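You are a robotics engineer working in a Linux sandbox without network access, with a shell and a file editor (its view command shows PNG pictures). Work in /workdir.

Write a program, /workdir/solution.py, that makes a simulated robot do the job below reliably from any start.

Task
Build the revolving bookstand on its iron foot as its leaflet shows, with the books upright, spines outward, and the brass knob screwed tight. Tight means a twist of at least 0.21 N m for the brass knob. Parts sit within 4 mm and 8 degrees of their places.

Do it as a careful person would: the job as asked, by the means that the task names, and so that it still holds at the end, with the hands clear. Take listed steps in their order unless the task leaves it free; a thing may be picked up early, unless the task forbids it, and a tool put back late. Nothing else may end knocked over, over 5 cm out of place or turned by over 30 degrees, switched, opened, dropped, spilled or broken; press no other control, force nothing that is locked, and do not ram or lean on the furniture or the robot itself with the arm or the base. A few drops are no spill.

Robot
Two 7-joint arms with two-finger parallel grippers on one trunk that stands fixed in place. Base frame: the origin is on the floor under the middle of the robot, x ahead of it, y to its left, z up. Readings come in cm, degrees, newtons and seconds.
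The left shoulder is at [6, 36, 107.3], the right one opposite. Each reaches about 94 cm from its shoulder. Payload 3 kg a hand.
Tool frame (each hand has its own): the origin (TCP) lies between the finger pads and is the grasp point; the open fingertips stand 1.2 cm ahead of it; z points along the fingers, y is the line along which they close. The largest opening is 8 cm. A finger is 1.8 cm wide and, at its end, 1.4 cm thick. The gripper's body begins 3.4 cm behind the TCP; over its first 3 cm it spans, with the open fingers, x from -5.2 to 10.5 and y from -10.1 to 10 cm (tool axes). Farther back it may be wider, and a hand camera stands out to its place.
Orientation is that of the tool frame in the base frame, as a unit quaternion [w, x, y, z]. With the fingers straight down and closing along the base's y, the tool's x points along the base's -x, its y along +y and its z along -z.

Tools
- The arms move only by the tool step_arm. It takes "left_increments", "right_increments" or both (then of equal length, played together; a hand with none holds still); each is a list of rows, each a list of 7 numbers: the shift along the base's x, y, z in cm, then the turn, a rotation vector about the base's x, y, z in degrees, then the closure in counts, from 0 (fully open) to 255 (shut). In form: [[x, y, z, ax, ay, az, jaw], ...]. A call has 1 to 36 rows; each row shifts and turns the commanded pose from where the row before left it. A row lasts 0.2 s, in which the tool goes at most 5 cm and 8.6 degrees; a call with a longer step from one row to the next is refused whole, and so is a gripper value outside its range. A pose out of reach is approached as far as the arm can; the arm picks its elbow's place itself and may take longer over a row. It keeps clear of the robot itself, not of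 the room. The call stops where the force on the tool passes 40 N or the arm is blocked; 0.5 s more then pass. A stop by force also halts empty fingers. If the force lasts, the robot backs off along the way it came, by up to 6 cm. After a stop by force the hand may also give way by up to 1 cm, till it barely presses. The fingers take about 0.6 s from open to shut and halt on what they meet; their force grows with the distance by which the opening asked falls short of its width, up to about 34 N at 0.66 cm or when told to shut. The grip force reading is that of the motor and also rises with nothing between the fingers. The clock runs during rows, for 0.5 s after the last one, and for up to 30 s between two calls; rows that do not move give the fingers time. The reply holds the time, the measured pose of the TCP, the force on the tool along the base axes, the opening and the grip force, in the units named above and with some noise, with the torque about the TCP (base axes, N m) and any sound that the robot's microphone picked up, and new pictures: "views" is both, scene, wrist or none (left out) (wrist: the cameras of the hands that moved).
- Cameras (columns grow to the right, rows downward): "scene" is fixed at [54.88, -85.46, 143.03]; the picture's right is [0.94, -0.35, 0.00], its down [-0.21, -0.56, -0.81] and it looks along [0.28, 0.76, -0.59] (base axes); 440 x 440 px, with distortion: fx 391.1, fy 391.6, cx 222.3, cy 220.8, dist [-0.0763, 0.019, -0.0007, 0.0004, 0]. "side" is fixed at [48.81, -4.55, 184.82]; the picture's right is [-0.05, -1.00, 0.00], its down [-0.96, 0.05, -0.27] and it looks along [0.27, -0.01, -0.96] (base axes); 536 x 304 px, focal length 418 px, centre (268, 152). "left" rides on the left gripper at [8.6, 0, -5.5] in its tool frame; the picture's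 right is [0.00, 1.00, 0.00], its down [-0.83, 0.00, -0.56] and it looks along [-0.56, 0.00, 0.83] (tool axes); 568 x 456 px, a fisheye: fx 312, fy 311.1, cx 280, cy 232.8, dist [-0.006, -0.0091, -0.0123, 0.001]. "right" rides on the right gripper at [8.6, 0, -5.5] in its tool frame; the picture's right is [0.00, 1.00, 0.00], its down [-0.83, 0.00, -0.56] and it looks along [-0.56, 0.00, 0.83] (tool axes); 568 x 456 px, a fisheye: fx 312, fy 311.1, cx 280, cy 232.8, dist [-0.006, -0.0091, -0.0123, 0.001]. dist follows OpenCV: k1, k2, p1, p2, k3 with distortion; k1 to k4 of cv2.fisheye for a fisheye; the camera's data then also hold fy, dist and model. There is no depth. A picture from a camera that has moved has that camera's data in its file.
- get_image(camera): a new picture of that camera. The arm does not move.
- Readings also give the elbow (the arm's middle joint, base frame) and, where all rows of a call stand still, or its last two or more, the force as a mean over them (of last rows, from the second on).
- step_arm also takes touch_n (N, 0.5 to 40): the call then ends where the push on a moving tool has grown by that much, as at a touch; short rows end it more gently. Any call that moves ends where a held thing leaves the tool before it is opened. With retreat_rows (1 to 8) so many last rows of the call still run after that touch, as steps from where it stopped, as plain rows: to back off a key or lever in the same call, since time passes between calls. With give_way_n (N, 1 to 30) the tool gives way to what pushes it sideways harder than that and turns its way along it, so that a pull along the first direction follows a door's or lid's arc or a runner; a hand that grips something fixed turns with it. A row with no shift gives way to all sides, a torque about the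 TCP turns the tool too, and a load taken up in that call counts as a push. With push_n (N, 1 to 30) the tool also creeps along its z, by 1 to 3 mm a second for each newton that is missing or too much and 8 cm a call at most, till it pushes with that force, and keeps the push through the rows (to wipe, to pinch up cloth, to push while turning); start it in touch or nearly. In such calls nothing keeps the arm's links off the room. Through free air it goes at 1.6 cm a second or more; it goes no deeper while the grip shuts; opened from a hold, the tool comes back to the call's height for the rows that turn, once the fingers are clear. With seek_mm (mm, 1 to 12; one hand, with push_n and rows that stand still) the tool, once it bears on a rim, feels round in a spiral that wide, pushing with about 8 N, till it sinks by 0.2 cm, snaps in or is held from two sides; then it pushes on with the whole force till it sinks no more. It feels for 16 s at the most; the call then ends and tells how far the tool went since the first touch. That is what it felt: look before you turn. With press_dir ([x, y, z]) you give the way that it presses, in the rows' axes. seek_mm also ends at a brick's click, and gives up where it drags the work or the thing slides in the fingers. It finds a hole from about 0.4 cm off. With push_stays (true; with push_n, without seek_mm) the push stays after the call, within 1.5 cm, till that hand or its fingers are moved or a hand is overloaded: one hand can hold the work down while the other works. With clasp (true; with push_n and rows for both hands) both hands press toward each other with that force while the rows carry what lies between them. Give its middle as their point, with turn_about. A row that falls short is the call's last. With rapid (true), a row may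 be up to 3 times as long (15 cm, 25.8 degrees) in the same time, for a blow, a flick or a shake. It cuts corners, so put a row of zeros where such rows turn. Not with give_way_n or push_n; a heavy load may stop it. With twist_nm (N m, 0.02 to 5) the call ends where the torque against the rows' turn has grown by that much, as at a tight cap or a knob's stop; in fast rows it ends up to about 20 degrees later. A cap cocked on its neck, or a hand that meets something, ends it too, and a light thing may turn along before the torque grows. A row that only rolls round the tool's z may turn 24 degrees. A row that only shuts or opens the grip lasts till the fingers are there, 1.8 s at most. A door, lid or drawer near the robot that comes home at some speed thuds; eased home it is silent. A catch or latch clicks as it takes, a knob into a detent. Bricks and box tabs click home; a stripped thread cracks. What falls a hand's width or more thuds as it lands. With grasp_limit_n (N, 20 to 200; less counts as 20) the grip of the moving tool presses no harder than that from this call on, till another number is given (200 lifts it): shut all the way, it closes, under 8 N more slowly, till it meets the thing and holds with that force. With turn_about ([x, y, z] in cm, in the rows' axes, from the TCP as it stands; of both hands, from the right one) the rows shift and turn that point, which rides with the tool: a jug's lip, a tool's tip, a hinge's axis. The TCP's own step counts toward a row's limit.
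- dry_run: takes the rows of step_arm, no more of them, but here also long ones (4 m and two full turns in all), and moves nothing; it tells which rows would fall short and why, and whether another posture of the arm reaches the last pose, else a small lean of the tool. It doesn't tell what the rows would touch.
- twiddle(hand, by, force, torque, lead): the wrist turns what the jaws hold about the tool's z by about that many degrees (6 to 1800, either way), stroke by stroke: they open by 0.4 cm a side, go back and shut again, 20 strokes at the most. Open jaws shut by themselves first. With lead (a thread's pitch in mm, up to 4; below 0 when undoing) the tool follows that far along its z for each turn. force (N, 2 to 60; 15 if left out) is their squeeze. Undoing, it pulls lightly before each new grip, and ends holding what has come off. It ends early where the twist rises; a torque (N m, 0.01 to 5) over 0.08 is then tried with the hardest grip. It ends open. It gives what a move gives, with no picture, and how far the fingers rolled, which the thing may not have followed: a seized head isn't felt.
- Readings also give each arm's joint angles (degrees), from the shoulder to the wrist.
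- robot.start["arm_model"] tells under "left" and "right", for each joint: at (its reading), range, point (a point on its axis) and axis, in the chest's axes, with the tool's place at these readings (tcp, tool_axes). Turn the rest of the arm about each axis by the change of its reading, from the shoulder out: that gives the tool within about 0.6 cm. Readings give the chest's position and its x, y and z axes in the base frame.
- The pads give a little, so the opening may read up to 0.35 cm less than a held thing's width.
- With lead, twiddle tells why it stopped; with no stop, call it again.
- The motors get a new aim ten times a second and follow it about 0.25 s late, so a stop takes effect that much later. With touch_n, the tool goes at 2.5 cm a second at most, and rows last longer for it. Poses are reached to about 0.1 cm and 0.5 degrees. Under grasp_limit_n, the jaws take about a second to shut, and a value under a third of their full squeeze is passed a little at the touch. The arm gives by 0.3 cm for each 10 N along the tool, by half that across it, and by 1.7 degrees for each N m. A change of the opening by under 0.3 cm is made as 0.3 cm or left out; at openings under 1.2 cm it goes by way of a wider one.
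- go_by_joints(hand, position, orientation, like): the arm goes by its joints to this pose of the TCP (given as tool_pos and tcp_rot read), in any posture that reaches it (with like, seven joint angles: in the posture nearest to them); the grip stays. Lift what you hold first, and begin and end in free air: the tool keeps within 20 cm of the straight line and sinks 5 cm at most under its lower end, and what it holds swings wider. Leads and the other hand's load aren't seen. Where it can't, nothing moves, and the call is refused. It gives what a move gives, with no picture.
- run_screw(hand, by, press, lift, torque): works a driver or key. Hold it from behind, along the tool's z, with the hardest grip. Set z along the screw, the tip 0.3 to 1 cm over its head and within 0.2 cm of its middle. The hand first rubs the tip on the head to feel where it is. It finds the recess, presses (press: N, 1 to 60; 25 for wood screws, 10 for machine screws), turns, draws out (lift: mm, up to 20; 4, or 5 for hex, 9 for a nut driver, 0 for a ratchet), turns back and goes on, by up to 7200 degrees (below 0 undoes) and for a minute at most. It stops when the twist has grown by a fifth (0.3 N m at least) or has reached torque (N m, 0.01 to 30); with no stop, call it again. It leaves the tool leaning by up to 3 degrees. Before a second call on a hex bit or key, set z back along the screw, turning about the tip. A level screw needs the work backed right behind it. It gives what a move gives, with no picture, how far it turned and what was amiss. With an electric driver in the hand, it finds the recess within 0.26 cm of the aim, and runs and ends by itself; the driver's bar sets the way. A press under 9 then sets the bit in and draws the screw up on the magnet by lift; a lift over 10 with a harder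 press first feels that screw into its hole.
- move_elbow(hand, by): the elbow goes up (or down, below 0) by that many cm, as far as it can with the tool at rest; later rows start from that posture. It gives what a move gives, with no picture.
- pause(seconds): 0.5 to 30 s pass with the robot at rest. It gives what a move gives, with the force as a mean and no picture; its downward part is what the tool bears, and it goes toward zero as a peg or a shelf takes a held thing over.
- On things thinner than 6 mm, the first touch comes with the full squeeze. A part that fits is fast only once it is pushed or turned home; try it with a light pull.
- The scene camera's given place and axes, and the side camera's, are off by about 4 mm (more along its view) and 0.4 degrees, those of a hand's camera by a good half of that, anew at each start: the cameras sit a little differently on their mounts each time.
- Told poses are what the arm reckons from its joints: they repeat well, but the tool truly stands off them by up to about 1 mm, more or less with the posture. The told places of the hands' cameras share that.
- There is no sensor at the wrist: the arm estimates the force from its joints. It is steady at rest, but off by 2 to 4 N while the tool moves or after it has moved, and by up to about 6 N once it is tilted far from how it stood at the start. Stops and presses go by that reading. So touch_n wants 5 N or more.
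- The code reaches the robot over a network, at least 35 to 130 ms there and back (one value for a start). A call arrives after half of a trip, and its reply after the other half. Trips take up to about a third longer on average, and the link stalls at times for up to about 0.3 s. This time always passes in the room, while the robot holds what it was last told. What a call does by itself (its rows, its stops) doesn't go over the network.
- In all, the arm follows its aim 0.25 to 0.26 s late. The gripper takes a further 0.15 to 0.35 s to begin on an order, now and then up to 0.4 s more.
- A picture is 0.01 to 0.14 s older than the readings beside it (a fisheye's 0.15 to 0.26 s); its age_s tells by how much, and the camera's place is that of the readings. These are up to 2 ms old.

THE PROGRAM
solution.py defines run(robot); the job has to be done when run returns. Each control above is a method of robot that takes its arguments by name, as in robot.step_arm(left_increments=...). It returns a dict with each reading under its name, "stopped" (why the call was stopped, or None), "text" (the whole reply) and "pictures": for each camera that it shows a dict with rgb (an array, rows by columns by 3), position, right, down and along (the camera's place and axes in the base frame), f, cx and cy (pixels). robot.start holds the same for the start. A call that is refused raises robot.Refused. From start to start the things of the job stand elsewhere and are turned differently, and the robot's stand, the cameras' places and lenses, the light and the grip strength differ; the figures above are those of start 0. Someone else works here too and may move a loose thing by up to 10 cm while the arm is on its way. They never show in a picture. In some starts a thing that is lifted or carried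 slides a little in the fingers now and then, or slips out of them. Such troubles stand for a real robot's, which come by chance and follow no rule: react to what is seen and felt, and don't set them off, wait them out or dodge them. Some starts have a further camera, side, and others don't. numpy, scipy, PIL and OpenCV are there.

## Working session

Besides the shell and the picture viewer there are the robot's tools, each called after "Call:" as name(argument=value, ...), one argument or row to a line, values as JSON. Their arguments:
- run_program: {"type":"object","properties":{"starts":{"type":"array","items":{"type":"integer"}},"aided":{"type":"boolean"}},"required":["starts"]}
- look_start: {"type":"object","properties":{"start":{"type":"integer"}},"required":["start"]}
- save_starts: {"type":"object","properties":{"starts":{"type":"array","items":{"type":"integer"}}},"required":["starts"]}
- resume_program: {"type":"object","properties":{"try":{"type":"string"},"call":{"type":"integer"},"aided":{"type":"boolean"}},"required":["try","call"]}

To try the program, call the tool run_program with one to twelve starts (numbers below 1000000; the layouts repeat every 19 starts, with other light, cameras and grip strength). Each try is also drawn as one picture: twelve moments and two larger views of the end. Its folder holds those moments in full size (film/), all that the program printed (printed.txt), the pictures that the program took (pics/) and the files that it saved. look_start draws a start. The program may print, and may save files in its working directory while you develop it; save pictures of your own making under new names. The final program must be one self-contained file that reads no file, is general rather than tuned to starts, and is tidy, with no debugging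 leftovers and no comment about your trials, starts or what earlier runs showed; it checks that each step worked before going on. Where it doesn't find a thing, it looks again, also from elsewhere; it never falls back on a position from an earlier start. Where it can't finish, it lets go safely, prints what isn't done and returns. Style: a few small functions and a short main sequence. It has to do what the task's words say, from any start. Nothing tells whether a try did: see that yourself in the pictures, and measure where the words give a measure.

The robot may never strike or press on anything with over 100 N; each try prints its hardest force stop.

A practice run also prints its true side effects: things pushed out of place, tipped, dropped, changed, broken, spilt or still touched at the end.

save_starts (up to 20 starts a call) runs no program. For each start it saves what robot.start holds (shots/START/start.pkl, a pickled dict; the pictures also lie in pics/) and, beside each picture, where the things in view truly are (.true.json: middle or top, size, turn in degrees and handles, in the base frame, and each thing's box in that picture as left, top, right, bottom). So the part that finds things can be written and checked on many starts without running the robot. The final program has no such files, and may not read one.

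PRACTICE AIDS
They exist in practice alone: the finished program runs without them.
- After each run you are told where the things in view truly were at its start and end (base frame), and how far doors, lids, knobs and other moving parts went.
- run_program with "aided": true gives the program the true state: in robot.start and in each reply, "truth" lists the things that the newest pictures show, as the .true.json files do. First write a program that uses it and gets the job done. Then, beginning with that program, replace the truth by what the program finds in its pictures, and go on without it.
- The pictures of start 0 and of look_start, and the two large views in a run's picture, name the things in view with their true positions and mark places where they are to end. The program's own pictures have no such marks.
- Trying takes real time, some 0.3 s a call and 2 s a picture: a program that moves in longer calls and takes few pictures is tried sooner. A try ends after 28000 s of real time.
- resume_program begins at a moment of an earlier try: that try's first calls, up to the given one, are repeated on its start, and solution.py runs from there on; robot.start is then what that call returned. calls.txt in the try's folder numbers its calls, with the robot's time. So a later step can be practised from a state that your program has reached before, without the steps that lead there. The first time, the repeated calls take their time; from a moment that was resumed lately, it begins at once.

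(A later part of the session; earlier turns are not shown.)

```bash
cd /workdir && cat src/a_base.py src/d_arm.py src/g_plan.py
```

```text
"""Build the revolving bookstand with two arms and their hand cameras.

Lengths are in cm and angles in degrees, in the base frame; poses are 4 x 4 matrices.
"""
import collections
import contextlib
import functools
import itertools

import cv2
import numpy as np
from scipy import linalg, ndimage, optimize, spatial
from scipy.spatial.transform import Rotation


class Trouble(Exception):
    """A step didn't go as planned."""


class Slip(Trouble):
    def __init__(self, part):
        super().__init__(f"the {part} slipped out of the fingers")
        self.part = part


# ---------------------------------------------------------------- geometry

def shift(x=0.0, y=0.0, z=0.0):
    pose = np.eye(4)
    pose[:3, 3] = x, y, z
    return pose


def turn(x=0.0, y=0.0, z=0.0):
    """The pose of a rotation vector."""
    pose = np.eye(4)
    pose[:3, :3] = Rotation.from_rotvec([x, y, z], degrees=True).as_matrix()
    return pose


def spins(step, stop=360):
    return np.array([turn(z=angle) for angle in np.arange(0, stop, step)])


def carry_points(pose, points):
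    return points @ np.swapaxes(pose[..., :3, :3], -1, -2) + pose[..., None, :3, 3]


def nudged(pose, step):
    """The pose shifted by step[:3] and turned about its own origin by step[3:]."""
    moved = turn(*step[3:]) @ pose
    moved[:3, 3] = pose[:3, 3] + step[:3]
    return moved


def step_between(start, end):
    spin = Rotation.from_matrix(end[:3, :3] @ start[:3, :3].T)
    return np.r_[end[:3, 3] - start[:3, 3], spin.as_rotvec(degrees=True)]


def length(vectors):
    return np.linalg.norm(vectors, axis=-1)


def unit(vectors):
    return vectors / np.maximum(length(vectors), 1e-9)[..., None]


def dot(a, b):
    return np.sum(a * b, axis=-1)


def wrap(angle, period=360):
    return (angle + period / 2) % period - period / 2


def tilt_of(pose):
    return np.degrees(np.arccos(np.clip(pose[..., 2, 2], -1, 1)))


def yaw_of(pose):
    return np.degrees(np.arctan2(pose[..., 1, 0] - pose[..., 0, 1], pose[..., 0, 0] + pose[..., 1, 1]))


def levelled(pose):
    """The pose rolled about its z till its y lies level."""
    return pose @ turn(z=np.degrees(np.arctan2(pose[2, 1], pose[2, 0])))


UP = np.array([0.0, 0.0, 1.0])
FINGERS_DOWN = np.diag([-1.0, 1.0, -1.0, 1.0])
inverse = np.linalg.inv


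def hand_pose(x, y, z, yaw=0.0, pitch=0.0):
    """Fingers down and the camera looking towards yaw; pitch leans the fingertips that way too."""
    return shift(x, y, z) @ turn(z=yaw) @ turn(y=-pitch) @ FINGERS_DOWN


# ---------------------------------------------------------------- arms

class Arm:
    """One arm: where it can go, and moves that keep track of its commanded pose."""

    UPPER, FORE, FORE_BEND, WRIST_OFFSET, WRIST_TO_TCP = 32.66, 39.28, 12.1, 8.8, 21.04

    def __init__(self, robot, side):
        self.robot, self.side = robot, side
        self.sign = 1 if side == "left" else -1
        model = robot.start["arm_model"][side]
        self.shoulder = np.add(robot.start["chest position"], model["point"][0])
        self.roll_range = model["range"][6]
        self.jaw, self.mount, self.heard = 0, np.eye(4), False
        self.load = self.hold = self.source = None
        self.read(robot.start)
        self.aim = self.pose

    def read(self, reply):
        w, x, y, z = reply[self.side + "_tcp_rot"]
        self.pose = shift(*reply[self.side + "_tool_pos"])
        self.pose[:3, :3] = Rotation.from_quat([x, y, z, w]).as_matrix()
        self.opening = reply[self.side + "_opening"]
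        self.wound_up = abs(reply[self.side + "_joint angles"][2]) > 45
        self.stopped = reply["stopped"] or ("out of reach" if "hand out of reach" in reply["text"] else None)
        self.heard |= "heard: thud" in reply["text"]
        if self.load:
            self.load.pose = self.pose @ self.hold

    def links(self, poses):
        """With the elbow up: the wrist as seen from the shoulder, and the ways that the links on either side of it run."""
        fingers = poses[..., :3, 2]
        flange = poses[..., :3, 3] - self.WRIST_TO_TCP * fingers - self.shoulder
        forearm = unit(flange * [1, 1, 0]) - 0.6 * UP
        for _ in range(4):
            outward = unit(forearm - dot(forearm, fingers)[..., None] * fingers)
            wrist = flange - self.WRIST_OFFSET * outward
            span = length(wrist)
            cosine = (span ** 2 + self.FORE ** 2 - self.UPPER ** 2) / (2 * span * self.FORE)
            slope = np.arcsin(wrist[..., 2] / span) - np.arccos(np.clip(cosine, -1, 1)) - np.radians(self.FORE_BEND)
            forearm = unit(wrist * [1, 1, 0]) * np.cos(slope)[..., None] + UP * np.sin(slope)[..., None]
        return wrist, forearm, outward

    def wrist_points(self, poses):
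        """Points under the bulk of the wrist, which hangs low when the hand leans."""
        wrist, forearm, outward = self.links(poses)
        axle = np.cross(outward, poses[..., :3, 2])
        return self.shoulder - 6 * UP + np.stack([wrist + side * axle - back * forearm for side in (-8, 0, 8) for back in (0, 8)], -2)

    def posture(self, poses):
        """The wrist's distance from the shoulder, its bend and its roll."""
        wrist, forearm, outward = self.links(poses)
        bend = np.degrees(np.arccos(np.clip(dot(forearm, poses[..., :3, 2]), -1, 1)))
        roll = np.degrees(np.arctan2(-dot(outward, poses[..., :3, 1]), -dot(outward, poses[..., :3, 0])))
        middle = np.mean(self.roll_range)
        return length(wrist), bend, middle + wrap(self.sign * roll - middle)

    def reaches(self, poses, reserve=0.7):
        span, bend, roll = self.posture(poses)
        (low, high), spare = self.roll_range, 8 + 2 * np.maximum(32 - bend, 0)
        return (span < self.UPPER + self.FORE - reserve) & (bend > 14) & (roll > low + spare) & (roll < high - spare)

    def drawn_in(self, poses):
        """The poses, those that are too far away shifted towards the shoulder."""
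        poses = poses.copy()
        for _ in range(2):
            wrist = self.links(poses)[0]
            poses[:, :2, 3] -= unit(wrist[:, :2]) * np.maximum(length(wrist) + 0.35 - self.UPPER - self.FORE, 0)[:, None]
        return poses

    def coordinates(self, pose):
        """Position, lean and yaw of a hand pose, the yaw unwound as the wrist has to take it."""
        upright, (x, y, _) = pose @ FINGERS_DOWN, pose[:3, 3] - self.shoulder
        rolled, middle = np.degrees(np.arctan2(y, x)) + self.sign * np.array([self.posture(pose)[2], np.mean(self.roll_range)])
        rough = rolled if abs(wrap(yaw_of(upright) - rolled)) < 90 else middle
        lean = unit(np.cross(UP, upright[:3, 2]))[:2] * tilt_of(upright)
        return np.r_[pose[:3, 3], lean, rough + wrap(yaw_of(upright) - rough)]

    def between(self, start, end, stride=2.5, pace=7.5):
        """Poses from start to end, a row apart."""
        first, last = self.coordinates(start), self.coordinates(end)
        count = int(np.ceil(max(length((last - first)[:3]) / stride, length((last - first)[3:]) / pace, 1)))
        steps = np.linspace(first, last, count + 1)[1:]
        leans = Rotation.from_rotvec(steps[:, 3:] * [1, 1, 0], degrees=True)
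        poses = np.tile(np.eye(4), (count, 1, 1))
        poses[:, :3, :3] = (leans * Rotation.from_rotvec(steps[:, 3:] * UP, degrees=True)).as_matrix()
        poses[:, :3, 3] = steps[:, :3]
        return poses @ FINGERS_DOWN

    def rows(self, legs, stride, pace):
        rows, last = [], self.aim
        for leg in legs:
            poses = np.reshape(leg, (-1, 4, 4))
            for waypoint in [*poses, poses[-1]]:
                for pose in self.between(last, waypoint, stride, pace):
                    rows.append([*map(float, step_between(last, pose)), self.jaw])
                    last = pose
        return rows, last

    def move(self, *legs, stride=3.5, pace=7.5, **options):
        """Go along the legs, each one pose or several, with a short halt after each; stride and pace
        are a row's longest shift and turn. Tells whether the hand got to the end."""
        rows, end = self.rows(legs or [self.aim], stride, pace)
        for first in range(0, len(rows), 36):
            self.read(self.robot.step_arm(**{self.side + "_increments": rows[first:first + 36]}, **options))
            if self.stopped:
                break
        off = length(step_between(self.pose, end).reshape(2, 3))
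        self.aim = self.pose if self.stopped or (off > (0.12, 0.7)).any() else end
        if self.load and self.opening < 0.3:
            lost, self.load = self.load, None
            raise Slip(lost)
        return not self.stopped and (off < (0.7, 3)).all()

    def go(self, *legs, **options):
        if not self.move(*legs, **options):
            raise Trouble(f"the {self.side} hand didn't get through ({self.stopped})")

    def unwind(self):
        """Bring the elbow back over the shoulder, with the hand where it is."""
        x, y, z, w = Rotation.from_matrix(self.pose[:3, :3]).as_quat().tolist()
        with contextlib.suppress(self.robot.Refused):
            self.read(self.robot.go_by_joints(hand=self.side, position=self.pose[:3, 3].tolist(),
                                              orientation=[w, x, y, z], like=[-16, -18, 0, 140, 0, 58, -16]))
        self.aim = self.pose

    def grip(self, opening):
        self.jaw = int(np.clip(round(255 * (1 - opening / 8)), 0, 255))
        self.move()

    def view(self):
        return View(self.robot.get_image(camera=self.side)["pictures"][self.side], self)


# ---------------------------------------------------------------- planning

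# A way to hold a part: the point between the pads, whether they close along its x rather than its y, its
# width there, the hand's leans relative to it, what speaks against it, and whether it serves to put the part
# in its place. The fingers may also come down at a slant to the part, which swings about the pivot as they shut.
Hold = collections.namedtuple("Hold", "point crosswise width leans cost final slants pivot", defaults=(False, (0,), 0))
SLIGHT, ANY = range(-30, 31, 15), range(-180, 180, 15)
HOLDS = {
    "foot": [Hold((0, 0, 3.7), False, 1.2, SLIGHT, 0, True)],
    "shelf": [Hold((0, 0, 11.55), False, 1.76, SLIGHT, 0, True), Hold((0, 0, 8.5), False, 3, ANY, 3)],
    "top": [Hold((0, 0, 2.4), False, 4, SLIGHT, 0, True)],
    "knob": [Hold((0, 0, 1.35), False, 3, [0], 0, True), Hold((0, 0, 1.1), False, 3, ANY, 1)],
    "divider": [Hold((0, 0, 9.4), False, 0.8, SLIGHT, 0, True, (0, -6.5, 6.5))]
    + [Hold((x, 0, z), not x, 0.8 if x else 5.6, ANY, 1) for x in (0, 2.2) for z in (4.75, 8.6)],
    "post": [Hold((0, 0, 9), False, 1.2, ANY, 0, True)]
    + [Hold((0, 0, z), False, 1.2, ANY, (12 - z) / 4, z > 7, (0, -22, 22, -45, 45), z) for z in (7.8, 6.4, 4.8, 2)],
    "book": [Hold((2.45, 0, 7), False, 3, [0], 0, True), Hold((0, 0, 6.4), False, 3, SLIGHT, 0.5)]
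    + [Hold((x, 0, z), not x, 3 if x else 5.5, ANY, 1) for x in (-1.7, 0, 1.7) for z in (1.1, 3.8, 6.5)],
}
GAP, TIPS, BACKED = 1.3, 0.6, shift(z=-3.5)
Grasps = collections.namedtuple("Grasps", "poses widths approaches spreads costs final")
Goal = collections.namedtuple("Goal", "poses entry relief costs place barred", defaults=(0, None, ()))
Plan = collections.namedtuple("Plan", "cost part arm grasp width approach spread pose goal")
Drag = collections.namedtuple("Drag", "part arm touch poses")


@functools.cache
def hand_cloud(opening):
    boxes = hand_boxes(opening)
    return np.float32(np.vstack([box_points(*box, spacing) for box, spacing in zip(boxes, [0.9, 1, 0.9, 2, 2] + [0.6] * 6)]))


@functools.cache
def grasps_of(kind):
    """The hand's poses in the part's frame."""
    shape, found = SHAPES[kind], []
    for hold in HOLDS[kind]:
        for yaw, lean, slant in itertools.product((0, 180)[:1 + (kind == "book" or hold.point[0] > 0)], hold.leans, hold.slants):
            grasp = hand_pose(*hold.point, yaw + 90 * hold.crosswise, lean)
            approach = shift(z=hold.pivot) @ turn(x=slant) @ shift(z=-hold.pivot) @ grasp
            spread = round(hold.width + 2 * abs(approach[1, 3]) + abs(slant) / 14, 1)
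            if not inside(carry_points(inverse(grasp), shape.sparse), hand_boxes(hold.width + GAP)[:5], 0.3).any():
                found.append((grasp, hold.width, approach, spread, hold.cost + spread - hold.width, hold.final))
    return Grasps(*map(np.array, zip(*found)))


@functools.lru_cache(100)
def heights_of(shape, pose):
    """The height of the bench with this one shape on it."""
    points = carry_points(np.reshape(pose, (4, 4)), shape.cloud)
    heights = np.float32(np.where(GRID[..., 0] > TABLE_BACK, BASKET, TABLE))
    np.maximum.at(heights, cells_of(points), np.float32(points[:, 2]))
    return heights


def disc(radius):
    return cv2.getStructuringElement(cv2.MORPH_ELLIPSE, (2 * round(radius / CELL) + 1,) * 2)


class Relief:
    """The height of the bench and of all that is on it, widened by a margin."""

    def __init__(self, parts, margin):
        heights = np.max([heights_of(part.shape, tuple(part.pose.flat)) for part in [*parts, Part("table", np.eye(4))]], 0)
        self.widened = functools.cache(lambda extra: cv2.dilate(heights, disc(margin + extra)))
        self.heights = self.widened(0)

    def clearance(self, poses, cloud, extra=0):
        gaps, heights = [np.zeros(0)], self.widened(extra)
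        for first in range(0, len(poses), 100):
            points = carry_points(np.float32(poses[first:first + 100]), cloud)
            gaps.append((points[..., 2] - heights[cells_of(points)]).min(1))
        return np.concatenate(gaps)

    def under_wrist(self, arm, hands):
        points = arm.wrist_points(hands)
        return (points[..., 2] - self.widened(3.5)[cells_of(points)]).min(-1)


def lifts(hands, width, relief):
    """How far the hands, open round a part of that width, have to be raised to clear the relief."""
    return np.maximum(0.13 - relief.clearance(hands, hand_cloud(width + GAP)), 0)


def rate(arms, goal, grasps, wanted):
    """For each arm, pose of the goal and wanted grasp, how awkward that is (inf: impossible)."""
    hands = goal.poses[:, None] @ grasps.poses
    lean, skew = 180 - tilt_of(hands), np.abs(hands[..., 2, 1])
    costs = grasps.costs + lean / 15 + 8 * skew
    fine = (lean < 62) & (skew < np.where(np.isclose(grasps.approaches[:, 2, 1], 0), 0.55, 0.15)) & wanted
    if goal.place:
        fine &= grasps.final
    if goal.entry[:2].any():
        outward = unit(hands[..., :2, 0]) @ unit(goal.entry[:2])
        fine, costs = fine & (outward > 0.3), costs + 3 * (1 - outward)
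    reached = np.array([fine & (arm not in goal.barred) for arm in arms])
    for arm, these in zip(arms, reached):
        for before, after in ((np.eye(4), np.eye(4)), (np.eye(4), BACKED), (shift(*goal.entry), np.eye(4))):
            these[these] = arm.reaches(before @ hands[these] @ after)
        these[these] = goal.relief.under_wrist(arm, hands[these]) > 0
    for width in set(grasps.widths):
        these = reached.any(0) & (grasps.widths == width)
        lift = lifts(hands[these], width, goal.relief)
        reserve = 0.05 if goal.place else np.abs(hands[these][:, 2, :3]) @ (0.9, 0, 1.22) - 0.2
        costs[these] += np.where(lift <= reserve, 1.5 * lift, np.inf)
        these &= np.isfinite(costs)
        costs[these] += 3 * (goal.relief.clearance(hands[these], hand_cloud(width + GAP)[::4], 1) < -3)
        if goal.entry[:2].any():
            costs[these] += np.where(goal.relief.clearance(shift(*goal.entry) @ hands[these], hand_cloud(width)) > 0.5, 0, np.inf)
    return np.where(reached, [costs + np.maximum(-arm.sign * hands[..., 1, 3], 0) / 15 for arm in arms], np.inf)


def options(arms, kind, goal, grasps, wanted=True):
    """Rates the goal's poses and those that make no difference. Returns the best costs and which of the latter they are for."""
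    poses = goal.poses[:, None] @ symmetries(kind)
    costs = rate(arms, goal._replace(poses=poses.reshape(-1, 4, 4)), grasps, wanted).reshape(len(arms), *poses.shape[:2], len(grasps.poses))
    return costs.min(2) + np.reshape(goal.costs, (-1, 1)), costs.argmin(2)


def ways_to_take(arms, kind, poses, relief, wanted=True):
    grasps = grasps_of(kind)
    return options(arms, kind, Goal(poses, UP, relief), grasps._replace(poses=grasps.approaches, widths=grasps.spreads), wanted)


def plan_move(arms, part, relief, goals, stations, luck):
    """The first hop of the cheapest way to bring the part to one of the goals, if need be by
    putting it down at stations and taking it anew. luck varies the choice."""
    grasps = grasps_of(part.kind)
    taking, first_variants = ways_to_take(arms, part.kind, part.pose[None], relief)
    wanted = np.isfinite(taking).any((0, 1))
    targets = [(goal, pose) for goal in goals + stations for pose in goal.poses]
    count = sum(len(goal.poses) for goal in goals)
    if not wanted.any() or not count:
        return None
    wanted |= bool(stations) & (grasps.spreads == grasps.widths)
    leaving, variants = map(np.hstack, zip(*(options(arms, part.kind, goal, grasps, wanted) for goal in goals + stations)))
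    costs = leaving.copy()
    costs[:, count:] = np.inf
    for _ in range(3):
        onward = (leaving[:, count:] + costs.min(1, keepdims=True)).min((0, 2), keepdims=True)
        costs[:, count:] = leaving[:, count:] + onward + 10
    costs += taking + luck(taking.shape) + luck((len(targets), 1))
    if not np.isfinite(costs).any():
        return None
    arm, target, grasp = np.unravel_index(costs.argmin(), costs.shape)
    (goal, pose), turns = targets[target], symmetries(part.kind)
    part.pose = part.pose @ turns[first_variants[arm, 0, grasp]]
    return Plan(costs.min(), part, arms[arm], *(column[grasp] for column in grasps[:4]), pose @ turns[variants[arm, target, grasp]], goal)


def touches(part, relief):
    """Poses of the shut hand with its tips on top of the part and all else clear; the most central and upright first."""
    own, middle = Relief([part], CELL), part.middle()
    spots = carry_points(part.pose, np.maximum(np.abs(part.shape.inner) - (0.8, 0.8, 0), 0) * np.sign(part.shape.inner))[:, :2]
    spots = spots[np.unique(np.round((spots - middle[:2]) / 1.3), axis=0, return_index=True)[1]]
    hands = np.array([hand_pose(0, 0, 0, yaw, lean) for yaw in range(0, 360, 15) for lean in (0, -25, 25, -45, 45)])
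    hands[:, :3, 3] = -1.22 * hands[:, :3, 2] + 0.9 * np.sign(hands[:, 2:3, 0].round(2)) * hands[:, :3, 0]
    hands = np.vstack([shift(*spot, own.heights[cells_of(spot)]) @ hands for spot in spots])
    hands = hands[relief.clearance(hands, hand_cloud(TIPS)) > 0.3]
    hands = hands[own.clearance(hands, hand_cloud(TIPS)) > -0.25]
    return hands[np.argsort(length(hands[:, :2, 3] - middle[:2]) - tilt_of(hands) / 20)]


def plan_drag(arms, part, relief, floor, luck):
    """A way to slide the part, under the fingertips, to where it is easier to take. It has to keep clear of the floor's relief."""
    ways = [sign * unit(part.pose[:2, 2]) for sign in (1, -1)] if part.kind == "post" else ROUND[::2]
    moves = [(way * span, yaw) for way in ways for span in (3, 6, 9, 13) for yaw in ((0, -45, 45) if part.shape.period else (0,))]
    centred, shares = shift(*-part.middle()) @ part.pose, np.linspace(0, 1, 11)
    paths = np.array([[shift(*part.middle()) @ shift(*share * move) @ turn(z=share ** 2 * yaw) @ centred for share in shares] for move, yaw in moves])
    gaps = floor.clearance(paths.reshape(-1, 4, 4), part.shape.sparse).reshape(len(paths), -1)
    ends = np.r_[part.pose[None], paths[:, -1]]
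    middles = (ends @ shift(z=part.shape.height / 2))[:, :3, 3]
    free = np.r_[True, (gaps[:, 1:].min(1) > min(gaps[0, 0], 0) - 0.1) & (gaps[:, 4:].min(1) > -0.2) & (middles[1:, 0] > min(61, middles[0, 0]))]
    room = CELL * ndimage.distance_transform_edt(relief.heights < MAT + 4)[cells_of(middles)]
    worth = np.where(free, 0.2 * np.minimum(room, 11) - 0.3 * np.maximum(middles[:, 0] - 78, 0) - 0.06 * length(middles - middles[0]), -np.inf)
    costs = ways_to_take(arms, part.kind, ends[free], relief)[0]
    worth[free] += np.log1p(200 * np.exp(-costs / 2).sum((0, 2))) * (relief.clearance(ends[free], part.shape.sparse) > -0.2)
    worth, hands = worth[1:] - worth[0] + 0.2 * luck(len(paths)), touches(part, relief)
    for path in paths[np.argsort(-worth)[:np.sum(worth > 0.2)]]:
        for arm in sorted(arms, key=lambda arm: -arm.sign * middles[0, 1]):
            fine = inverse(part.pose) @ hands
            for pose in path[::-1]:
                fine = fine[arm.reaches(pose @ fine, 1.5) & (relief.under_wrist(arm, pose @ fine) > 0)]
                fine = fine[relief.clearance(pose @ fine, hand_cloud(TIPS)) > 0.3]
            if len(fine):
                return Drag(part, arm, fine[min(int(luck(1)[0]), len(fine) - 1)], inverse(part.pose) @ path)
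    return None


def heights_over(arm, poses, cloud, relief):
    """A path's heights: one hump that clears the relief, with ramps to either side."""
    gaps = np.minimum(relief.clearance(poses, cloud), relief.under_wrist(arm, poses))
    needs = ndimage.maximum_filter1d(poses[:, 2, 3] - gaps + 1, 5, mode="nearest")
    needs[[0, -1]] = np.maximum(needs, poses[:, 2, 3])[[0, -1]]
    hump = np.minimum(np.maximum.accumulate(needs), np.maximum.accumulate(needs[::-1])[::-1])
    return (hump - 2 * np.abs(np.subtract(*np.indices((len(hump),) * 2)))).max(1)


def risk_of(middles):
    """How bad it would be if a load fell anywhere along this path: the worse the higher it is, and the nearer the table's edge."""
    x, _, z = middles.T
    return np.sum((z - z.min() + 3) * (0.04 + 0.4 * np.exp((55 - x) / 3.5))) + 0.2 * z.max()


def plan_route(arm, end, relief):
    """Poses that take the hand and its load from above where they are to above end."""
    start, cloud = arm.aim, hand_cloud(round(arm.opening, 1))
    straight = arm.between(start, end, 1)
    middle, routes = straight[(len(straight) - 1) // 2], []
    vias = [hand_pose(*middle[:3, 3], yaw_of(middle @ FINGERS_DOWN))]
    if arm.load:
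        cloud = np.float32(np.r_[cloud, carry_points(arm.hold, arm.load.shape.sparse)])
        vias += [shift(*(start - end)[:2, 3] * share + (x, y)) @ middle
                 for share in (-0.3, 0, 0.3) for x in range(-12, 13, 4) for y in (-8, 0, 8)]
    for path in [[start, end]] + [[start, via, end] for via in vias]:
        poses = arm.drawn_in(np.vstack([start[None]] + [arm.between(one, other, 1.2) for one, other in zip(path, path[1:])]))
        heights = heights_over(arm, poses, cloud, relief)
        poses[:, 2, 3] = heights if arm.load else np.maximum(heights + 0.7, poses[:, 2, 3])
        cost = 0.1 * len(poses) + 0.5 * len(path) + 10 * np.sqrt(np.sum(~arm.reaches(poses, -0.5)))
        if arm.load:
            cost += risk_of((poses @ inverse(arm.pose) @ shift(*arm.load.middle()))[:, :3, 3])
        routes.append((cost, poses))
    poses = arm.drawn_in(min(routes, key=lambda route: route[0])[1])
    return poses[0], np.r_[poses[2:-1:2 if arm.load else 3], poses[-1:]]
```

```bash
cd /workdir && cat src/h_bench.py src/i_hands.py
```

```text
# ---------------------------------------------------------------- the leaflet

# A part's place on the shelf (the shelf's own: on the foot), where it comes in from, and how deep it sinks.
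Place = collections.namedtuple("Place", "kind colour pose entry depth")
STEPS = [[Place("shelf", None, shift(z=2), (0, 0, 3.9), 3.1)],
         [Place("divider", None, bay @ shift(4.475, 1.095, 0.4), (1.2, 0, 1.8), 1.0) for bay in QUARTERS],
         [Place("post", None, bay @ shift(6.6, -6.6, 0.5), (0.9, -0.9, 1.7), 0.9) for bay in QUARTERS],
         *[[Place("book", colour, QUARTERS[COLOURS.index(colour)] @ shift(4.45, side, 1.4), (5, 0, 0.7), 0)]
           for colour in ("blue", "red", "green", "yellow") for side in (-1.03, -4.24)],
         [Place("top", None, shift(z=10), (0, 0, 4.2), 2.0)],
         [Place("knob", None, shift(z=12.17), (0, 0, 2.2), 1.25)]]
PLACES = [place for step in STEPS for place in step]
BOOK_PLACES = [place for place in PLACES if place.kind == "book"]
STICKING_OUT = shift(x=2)

VIEWPOINTS = {"left": [(62, 24, 0), (67, 6, 0), (73, 8, -90), (77, -3, -180), (80, 20, -180), (71, 26, -100)],
              "right": [(64, -37, 0), (69, -19, 0), (75, -17, 90), (75, -15, 180), (82, -33, 180), (69, -39, 100)]}


# ---------------------------------------------------------------- the bench

class Bench:
    """What the robot knows of the parts, and how it learns more."""

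    def __init__(self, robot):
        self.robot, self.arms = robot, [Arm(robot, side) for side in ("left", "right")]
        self.parts, self.ghosts, self.earliest, self.surveyed, self.tight = [], [], [], False, False
        self.setbacks, self.random = 0, np.random.default_rng(1)

    def all(self, *kinds):
        return [part for part in self.parts if part.kind in kinds]

    def one(self, kind):
        if not self.all(kind):
            raise Trouble(f"can't find the {kind}")
        return self.all(kind)[0]

    def luck(self, size):
        """Noise for the planner, so that it doesn't repeat what has just failed."""
        return self.random.uniform(0, np.clip(1.5 * (self.setbacks - 0.7), 0, 12), size)

    # ------------------------------------------------------------ the stand

    def base(self, place):
        return self.one("foot" if place.kind == "shelf" else "shelf")

    def occupant(self, place):
        if not self.all("foot" if place.kind == "shelf" else "shelf"):
            return None
        pose, parts = self.base(place).pose @ place.pose, self.all(place.kind)
        if place.kind == "shelf":
            return next((part for part in parts if (np.abs(part.pose - pose)[:3, 3] < (2, 2, 0.5)).all()), None)
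        if place.kind == "knob" and not self.tight:
            return None
        return next((part for part in parts if part.colour == place.colour and part.is_at(pose, 0.38, 7)), None)

    def sticking_out(self, place):
        """The book that stands part way in this place, if any."""
        pose = self.one("shelf").pose @ place.pose
        return next((book for book in self.all("book") for out in np.arange(0.3, 3.1, 0.2)
                     if book.colour == place.colour and book.is_at(pose @ shift(out), 0.45, 10)), None)

    def placed(self):
        return [part for part in map(self.occupant, PLACES) if part]

    def riders(self):
        """The parts that rest on the shelf, and the foot under it."""
        if not self.occupant(PLACES[0]):
            return []
        back = inverse(self.one("shelf").pose)
        stand = np.array([[(0, 0, 9), (8, 8, 7.5)], [(0, 0, 0.5), (2, 2, 1)]])
        held = [arm.load for arm in self.arms]
        return [part for part in self.parts if part.kind != "shelf" and part not in held
                and inside(carry_points(back, part.middle()[None]), stand)]

    @contextlib.contextmanager
    def moving_shelf(self):
        """What rests on the shelf goes along with what is done to its pose meanwhile."""
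        shelf, riders = self.one("shelf"), self.riders()
        before = shelf.pose
        try:
            yield shelf
        finally:
            for part in riders:
                part.pose = shelf.pose @ inverse(before) @ part.pose

    def landmark(self):
        """What shows best of the stand."""
        return self.occupant(PLACES[-2]) or self.one("shelf")

    def follow_stand(self, views, guesses=()):
        """Fit the stand anew, also from these guesses of its landmark's pose, and tell how well the views
        bear it out. Where they show little of it, it is taken to be where it was."""
        landmark = self.landmark()
        found, others = landmark.twin(), [part for part in self.parts if part is not landmark]
        fit([found], views, others)
        if found.seen < 25:
            return SURE
        if found.support < 0.55:
            guesses = [*guesses, *(shift(*0.25 * offset) @ landmark.pose for offset in SPIRAL[1:8])]
        refit(found, [found.pose, *guesses], views, others, bias=0.06)
        with self.moving_shelf() as shelf:
            shelf.pose = found.pose @ inverse(landmark.pose) @ shelf.pose
        return found.support

    def find_stand(self, views):
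        """Tells whether the stand is to be seen, however it has been turned or moved."""
        landmark = self.landmark()
        turned = landmark.pose @ turn(z=-45) @ spins(3, 90)
        if self.follow_stand(views, turned[::2]) < SURE:
            centred = shift(*-turned[0, :2, 3]) @ turned
            self.follow_stand(views, Sweep(views, []).proposals([Part(landmark.kind, np.eye(4))], centred, 6))
        return self.follow_stand(views) > LIKELY

    def name_bays(self):
        """Of the shelf's four like poses, take the one that has the most books in their bays, or the easiest."""
        shelf = self.one("shelf")
        poses = shelf.pose @ QUARTERS
        worth = -0.1 * detours(self, poses)
        for index, shelf.pose in enumerate(poses):
            worth[index] += sum(bool(self.occupant(place) or self.sticking_out(place)) for place in BOOK_PLACES)
        shelf.pose = poses[worth.argmax()]

    # ------------------------------------------------------------ moving about

    def relief(self, without=(), margin=0.25, reserved=()):
        return Relief([part for part in [*self.parts, *reserved] if part not in without], margin)

    def park(self, arm):
        home = hand_pose(48, 48 * arm.sign, 105)
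        if length(arm.aim[:3, 3] - home[:3, 3]) > 2:
            arm.go(*plan_route(arm, home, self.relief(margin=1)))
        if arm.wound_up:
            arm.unwind()

    def travel(self, arm, end, alone=True):
        """Bring the hand to end, gently where it comes down among the parts."""
        for other in self.arms:
            if (arm.wound_up and not arm.load) if other is arm else alone:
                self.park(other)
        rise, across = plan_route(arm, end, self.relief([arm.load], 0.75))
        near = shift(z=min(across[-1, 2, 3] - end[2, 3], 3)) @ end
        arm.go(rise, across, near, stride=2.6 if arm.load else 3.8)
        if near[2, 3] > end[2, 3] + 0.05:
            arm.go(end, touch_n=10)

    # ------------------------------------------------------------ looking

    def tour(self, scatter):
        """Pictures of the whole bench, from viewpoints that are scattered by so much."""
        views = []
        for arm in self.arms:
            self.park(arm)
        for arm in self.arms:
            arm.jaw = 0
            for viewpoint in VIEWPOINTS[arm.side]:
                x, y, yaw = viewpoint + scatter * self.random.uniform((-6, -7, -20), (1, 7, 20))
                pose = hand_pose(x, y, 100, yaw, -15)
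                if arm.reaches(pose):
                    arm.go(pose)
                    views.append(arm.view())
            self.park(arm)
        return views

    def close_ups(self, part):
        """Pictures of a part from several sides, by the arm that is best placed for them."""
        hands = np.array([hand_pose(*part.middle() + 9 * UP, yaw, lean) for lean in (0, 20) for yaw in range(-180, 180, 30)])
        hands[:, 2, 3] += 1.5 + lifts(hands, 8, self.relief(margin=1.5))
        arm = max(self.arms, key=lambda arm: arm.reaches(hands, 2).sum() + arm.sign * hands[0, 1, 3] / 100)
        within = arm.reaches(hands, 2)
        within[12:] &= within[:12].sum() < 3
        hands, views = sorted(hands[within], key=lambda hand: arm.coordinates(hand)[5]), []
        for hand in hands[::len(hands) // 3 or 1]:
            self.travel(arm, hand)
            views.append(arm.view())
        return views

    def survey(self):
        """Look over the bench till all the parts are found, and closely at those that are in doubt."""
        views, examined = self.tour(0), []
        for rounds_left in range(4, -1, -1):
            complete, placed = self.recognise(views), self.placed()
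            doubtful = [part for part in self.parts if part.kind not in FIXTURES and part not in placed
                        and (part.support < (LIKELY if part.kind == "post" else SURE) or tilt_of(part.pose) > 6 or part in self.riders() and part.kind != "foot")
                        and all(length(part.middle() - spot) > 3 for spot in examined)][:2]
            if not rounds_left or len(views) > 36 or (complete and not doubtful):
                break
            examined += [part.middle() for part in doubtful]
            views += [view for part in doubtful for view in self.close_ups(part)] or self.tour(1)
        if not self.earliest and len(self.parts) == sum(COUNTS.values()):
            self.earliest = views
            for view in views:
                view.explain(self.parts, 7)
        self.surveyed = True
        for arm in self.arms:
            arm.heard = False

    def recognise(self, views):
        for view in views:
            view.explain([])
        if not self.all("shelf"):
            self.parts += [part for part in calibrate(views) if not any(map(part.overlaps, self.parts))]
        search = Search(views, self.ghosts, self.earliest)
        if self.occupant(PLACES[0]) and self.find_stand(views):
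            hidden_by_top = bool(self.occupant(PLACES[-2]))
            search.found = [self.one("foot")] + [part for part in self.placed() if part.kind != "knob" and (
                hidden_by_top or part.kind == "shelf" or still_seated(part, views, self.parts))]
        search.consider([part for part in self.parts if part not in search.found], self.parts, LIKELY)
        self.parts = search.found
        for kind in filter(search.missing, ("divider rack", "post rack")):
            search.seek_rack(kind)
        search.seek(standing, ("shelf", "top", "foot", "mat", "table"), LIKELY)
        search.consider([part for part in self.expected() if search.missing(part.kind)], self.parts, LIKELY)
        for stances in (standing, lying, leaning):
            search.seek(stances, COUNTS)
        search.make_do()
        for book in self.all("book"):
            read_book(book, views, self.parts)
        if self.all("book") and self.all("shelf"):
            name_colours(self.all("book"))
            self.name_bays()
        return not any(map(search.missing, COUNTS))

    def expected(self):
        """Parts as they would stand in the racks and on the stand."""
        parts = [part for rack in self.all("divider rack", "post rack") for part in rack_parts(rack)]
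        for place in PLACES:
            if self.all("foot") and self.all("shelf"):
                parts += [Part(place.kind, self.base(place).pose @ place.pose @ shift(z=lift))
                          for lift in (0, place.depth) if place.depth or not lift]
        return [part for part in parts if not any(map(part.overlaps, self.parts))]

    def check(self, arm, part, place):
        """Look whether a part that was just put in its place sits there."""
        view, part.pose = arm.view(), self.base(place).pose @ place.pose
        self.follow_stand([view])
        if not still_seated(part, [view], self.parts):
            raise Trouble(f"the {part} doesn't seem to sit in its place")

    def confirm(self, arm, part):
        """Look at a part from where the hand is, and correct its pose."""
        view = arm.view()
        if part in self.riders():
            self.follow_stand([view])
        before = part.pose
        with self.moving_shelf() if part.kind == "shelf" else contextlib.nullcontext():
            refit(part, [shift(*0.17 * offset) @ before for offset in SPIRAL], [view], self.parts)
        if part.support < POSSIBLE and part.seen > 6:
            self.ghosts.append(Part(part.kind, before))
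            raise Trouble(f"the {part} isn't where it was expected")
        return view


# ---------------------------------------------------------------- handling

IN_HAND = (0.1, 0.03, 0.003, 0.3, 1, 0.5)
SLID = (0.5, 0.03, 0.5, 0.3, 8, 0.5)
ROCKING = (0.1, 0.1, 0.1, 3, 3, 2)

# A shelf that is pushed askew has to be let back at this stride: if it drops, it throws the posts out.
EASY = 0.1

# A book's front corner goes past its neighbour's spine first, and then keeps close to it to miss the post.
WAY_IN = [(4.8, -0.4, 13), (3, -0.4, 13), (3, 0.05, 13), (2.9, 0.2, 0), (2.3, 0.2, 0), (1.2, 0, 0), (0, 0, 0)]


def pick(bench, plan):
    """Take hold of the part, after a last look. Tells whether it was still as the plan had it."""
    arm, part, before, colour = plan.arm, plan.part, plan.part.pose, plan.part.colour
    lift = lifts(part.pose @ plan.approach[None], plan.spread, bench.relief([part]))[0]
    arm.grip(plan.spread + GAP)
    bench.travel(arm, shift(z=lift) @ part.pose @ plan.approach @ BACKED)
    view = bench.confirm(arm, part)
    if part.kind == "book":
        read_book(part, [view], bench.parts)
        name_colours(bench.all("book"))
    hand = shift(z=lift) @ part.pose @ plan.approach
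    if part.colour != colour or not part.is_at(before, 1, 10) or lifts(hand[None], plan.spread, bench.relief([part], 0)) > 0.2:
        return False
    arm.move(hand @ BACKED, hand, touch_n=8)
    if length(arm.pose[:3, 3] - hand[:3, 3]) > 0.45:
        raise Trouble(f"the fingers met something on their way to the {part}")
    arm.grip(0)
    if not -0.5 < arm.opening - plan.width < 0.3:
        bench.ghosts.append(Part(part.kind, part.pose))
        raise Trouble(f"the fingers missed the {part}")
    part.pose = part.pose @ plan.approach @ inverse(plan.grasp)
    arm.load, arm.hold, arm.source = part, inverse(arm.pose) @ part.pose, arm.pose
    return True


def drag(bench, plan):
    """Press the fingertips lightly on a part that is hemmed in, and slide it out."""
    arm, part, before = plan.arm, plan.part, plan.part.pose
    arm.grip(TIPS)
    bench.travel(arm, part.pose @ plan.touch @ BACKED)
    bench.confirm(arm, part)
    if part.is_at(before, 0.7, 7):
        hands = part.pose @ plan.poses @ plan.touch
        arm.go(hands[0] @ BACKED, shift(z=0.4) @ hands[0], touch_n=8)
        arm.move(shift(z=-0.3) @ hands[0], stride=EASY, touch_n=6)
        hands = shift(z=min(arm.pose[2, 3] - hands[0, 2, 3] - 0.08, 0.2)) @ hands
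        arm.move(hands[0], stride=EASY)
        arm.go(hands, stride=0.4, pace=3, touch_n=12)
        arm.go(shift(z=0.8) @ arm.aim, shift(z=0.8) @ arm.aim @ BACKED, stride=0.8)
        part.pose = part.pose @ plan.poses[-1]
        bench.confirm(arm, part)


def look_at_load(bench, arm):
    """Find out how the load sits in the fingers."""
    view, part = arm.view(), arm.load
    before = part.pose
    refit(part, [before], [view], bench.parts, IN_HAND, arm.pose)
    if part.support < 0.65:
        slid = part.twin()
        refit(slid, [arm.pose @ shift(z=down) @ turn(y=swing) @ arm.hold for down in (0, 0.4, 0.8) for swing in (0, -5, 5)],
              [view], [other for other in bench.parts if other is not part], SLID, arm.pose)
        if slid.support > part.support + 0.1:
            part.pose = slid.pose
    arm.hold = inverse(arm.pose) @ part.pose
    return view


def carry(bench, arm, pose):
    """Lift the load clear, and take it to the pose."""
    arm.go(nudged(arm.aim, np.r_[1.7 * (arm.load.pose[:3, 2] if tilt_of(arm.load.pose) < 15 else UP), 0, 0, 0]), stride=1)
    look_at_load(bench, arm)
    bench.travel(arm, pose @ inverse(arm.hold))


def release(arm, gap=GAP):
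    """Open the fingers a little and back off."""
    width, arm.load = arm.opening, None
    arm.grip(width + gap)
    arm.go(arm.aim @ BACKED, stride=1.5)


def set_down(bench, arm, pose):
    """Lower the load, which hangs just above the pose, till it rests, and let go."""
    part = arm.load
    look_at_load(bench, arm)
    hand = pose @ inverse(arm.hold)
    hand = shift(z=min(lifts(hand[None], round(arm.opening, 1), bench.relief([part], 0))[0], 1.4)) @ hand
    arm.move(shift(z=0.4) @ hand, touch_n=8)
    arm.move(shift(z=-0.1) @ hand, stride=0.3, touch_n=8)
    release(arm)
    part.pose = pose
    bench.confirm(arm, part)


def steer(arm, pose):
    """Bring the load's lower end to the pose, as closely as the sticking joints allow."""
    arm.aim = arm.pose
    arm.move(pose @ inverse(arm.hold), touch_n=8)
    for _ in range(3):
        error = (pose - arm.load.pose)[:2, 3]
        if length(error) > 0.03 and not arm.stopped:
            arm.move(shift(*0.6 * error) @ arm.aim)


def sight(bench, arm, base):
    """Look at the load and at what it goes on in one picture, so that the camera's errors cancel."""
    view = look_at_load(bench, arm)
    if base.kind == "shelf" and bench.follow_stand([view]) < SURE:
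        if bench.follow_stand([view], bench.landmark().pose @ turn(z=-12) @ spins(3, 25)) < LIKELY:
            raise Trouble("the stand isn't where it was")


def height_over(bench, arm, base, seat):
    """How far the load stands above its seat. The shelf rocks if the load bears on it."""
    rocked, view = Part(base.kind, base.pose), arm.view()
    if arm.load.kind in ("divider", "post"):
        fit([rocked], [view], [part for part in bench.parts if part is not base], ROCKING)
    return (inverse(rocked.pose @ seat) @ arm.load.pose)[2, 3], view


def insert(bench, arm, place, seat):
    """Lower the load into its seat, which is given in the frame of the part below. After a miss, look
    again and try a little to the side. A divider that tips the shelf has met the outer end of its slot.
    A load that twice meets the rim at the same wrong height is nearer to the camera than was thought, or farther."""
    part, base = arm.load, bench.base(place)
    sight(bench, arm, base)
    arm.go(base.pose @ seat @ shift(z=place.entry[2] - 0.4) @ inverse(arm.hold), touch_n=8)
    height, inward = np.inf, np.zeros(2)
    for offset in np.r_[SPIRAL[:1], SPIRAL[:11]] * (0.04 if part.kind in ("divider", "post") else 0.08):
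        sight(bench, arm, base)
        if part.kind == "top":
            arm.move(base.pose @ seat @ shift(z=place.depth + 0.5) @ inverse(arm.hold), touch_n=6)
        steer(arm, shift(*offset + inward) @ base.pose @ seat @ shift(z=place.depth + 0.15))
        home, before = shift(z=-place.depth - 0.05) @ arm.aim, height
        for stride in (0.2, EASY):
            arm.move(home, stride=stride, touch_n=6)
            height, view = height_over(bench, arm, base, seat)
            if height < 0.3 or (part.kind == "knob" and height < place.depth - 0.2):
                return
            if height > place.depth - 0.25:
                break
        if part.kind == "divider":
            inward += unit((base.pose - part.pose)[:2, 3]) * (0.08 if height < 0.7 else -0.4 * length(inward))
        if abs(height - before) < 0.1 and 0.2 < abs(height - place.depth) < 0.45 and part.kind != "top":
            ray = part.pose[:3, 3] - view.eye
            part.pose = shift(*ray / ray[2] * (place.depth - height)) @ part.pose
            arm.hold = inverse(arm.pose) @ part.pose
        arm.move(shift(z=(base.pose @ seat)[2, 3] + place.depth + 0.5 - part.pose[2, 3]) @ arm.aim, stride=EASY)
    raise Trouble(f"the {part} doesn't go into its place")


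def slide_in(bench, arm, place, seat):
    """Slide the held book into its bay as far as there is room for the fingers."""
    shelf, corner = bench.one("shelf"), shift(-2.73, 1.48)
    way = seat @ np.array([corner @ shift(x, y, place.entry[2]) @ turn(z=yaw) for x, y, yaw in WAY_IN]) @ inverse(corner)
    for _ in range(3):
        sight(bench, arm, shelf)
        steer(arm, shelf.pose @ way[0])
        hands = shelf.pose @ way @ inverse(arm.hold)
        if arm.move(hands[1:], stride=0.3, pace=2.5, touch_n=8):
            return arm.move(shift(z=0.12 - place.entry[2]) @ hands[-1], stride=EASY)
        arm.move(hands[0], stride=EASY, pace=1)
    raise Trouble(f"the {arm.load} doesn't go into its bay")


def push_home(bench, book, place):
    """Push a book that sticks out of its bay in by the spine, with the fingers shut."""
    shelf = bench.one("shelf")
    out = (inverse(shelf.pose @ place.pose) @ book.pose)[0, 3]
    for lean in (15, 10, 5):
        tip = hand_pose(3.68 + lean / 60, 0, 5.5, 180, lean)
        hands = shelf.pose @ place.pose @ np.array([shift(x) @ tip for x in (0, out + 0.9)])
        arms = [arm for arm in bench.arms if arm.reaches(hands, 0.5).all()]
        if arms:
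            break
    else:
        raise Trouble(f"the {book} is out of reach")
    arm = min(arms, key=lambda arm: length(arm.aim[:3, 3] - hands[0, :3, 3]))
    arm.grip(TIPS)
    bench.travel(arm, shelf.pose @ place.pose @ shift(out + 0.9) @ tip)
    arm.move(shelf.pose @ place.pose @ tip, stride=0.25, touch_n=12)
    arm.move(nudged(arm.aim, np.r_[0.6 * (shelf.pose @ place.pose)[:3, 0], 0, 0, 0]), stride=EASY)
    arm.go(*(shelf.pose @ place.pose @ shift(out + 0.9, 0, lift) @ tip for lift in (0, 4)), stride=1.5)
    bench.check(arm, book, place)


def steady_stand(bench, arm):
    """Put a fingertip against the top plate's edge, near a corner, so that the stand can't turn with the knob."""
    hands = bench.one("top").pose @ QUARTERS @ shift(-7.7, -6, 0.6) @ turn(z=20) @ hand_pose(-1.5, -4.5, 0, 0, 45)
    hand = hands[np.argmin(arm.sign * hands[:, 1, 2])]
    arm.grip(8)
    bench.travel(arm, hand @ shift(z=-10), alone=False)
    arm.go(hand @ shift(z=-1.5), touch_n=7)
    arm.move(hand, stride=0.2, touch_n=7)


def screw_on(bench, arm, place):
    """Start the held knob on its thread, unless it is on it already, and run it down till it is tight."""
    knob, shelf, helper = arm.load, bench.one("shelf"), next(other for other in bench.arms if other is not arm)
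    if not knob.is_at(shelf.pose @ place.pose, 0.6, 8):
        hands = shelf.pose @ place.pose @ shift(*place.entry) @ spins(15) @ inverse(arm.hold)
        wound = max(hands, key=lambda hand: arm.coordinates(hand)[5] + 999 * arm.reaches(hand))
        carry(bench, arm, wound @ arm.hold)
        insert(bench, arm, place, place.pose @ turn(z=yaw_of(inverse(shelf.pose) @ knob.pose)))
        arm.move([arm.aim @ turn(z=angle) for angle in (100, 200, 290)], push_n=4, twist_nm=0.3)
    arm.load = None
    steady_stand(bench, helper)
    for _ in range(4):
        arm.read(bench.robot.twiddle(hand=arm.side, by=1080, lead=1.25, torque=0.28))
        bench.tight = "rose to the torque" in (arm.stopped or "")
        if bench.tight:
            break
    arm.aim, knob.pose = arm.pose, shelf.pose @ place.pose
    release(arm)
    helper.go(helper.aim @ shift(z=-10), stride=1)
    bench.surveyed = False
```

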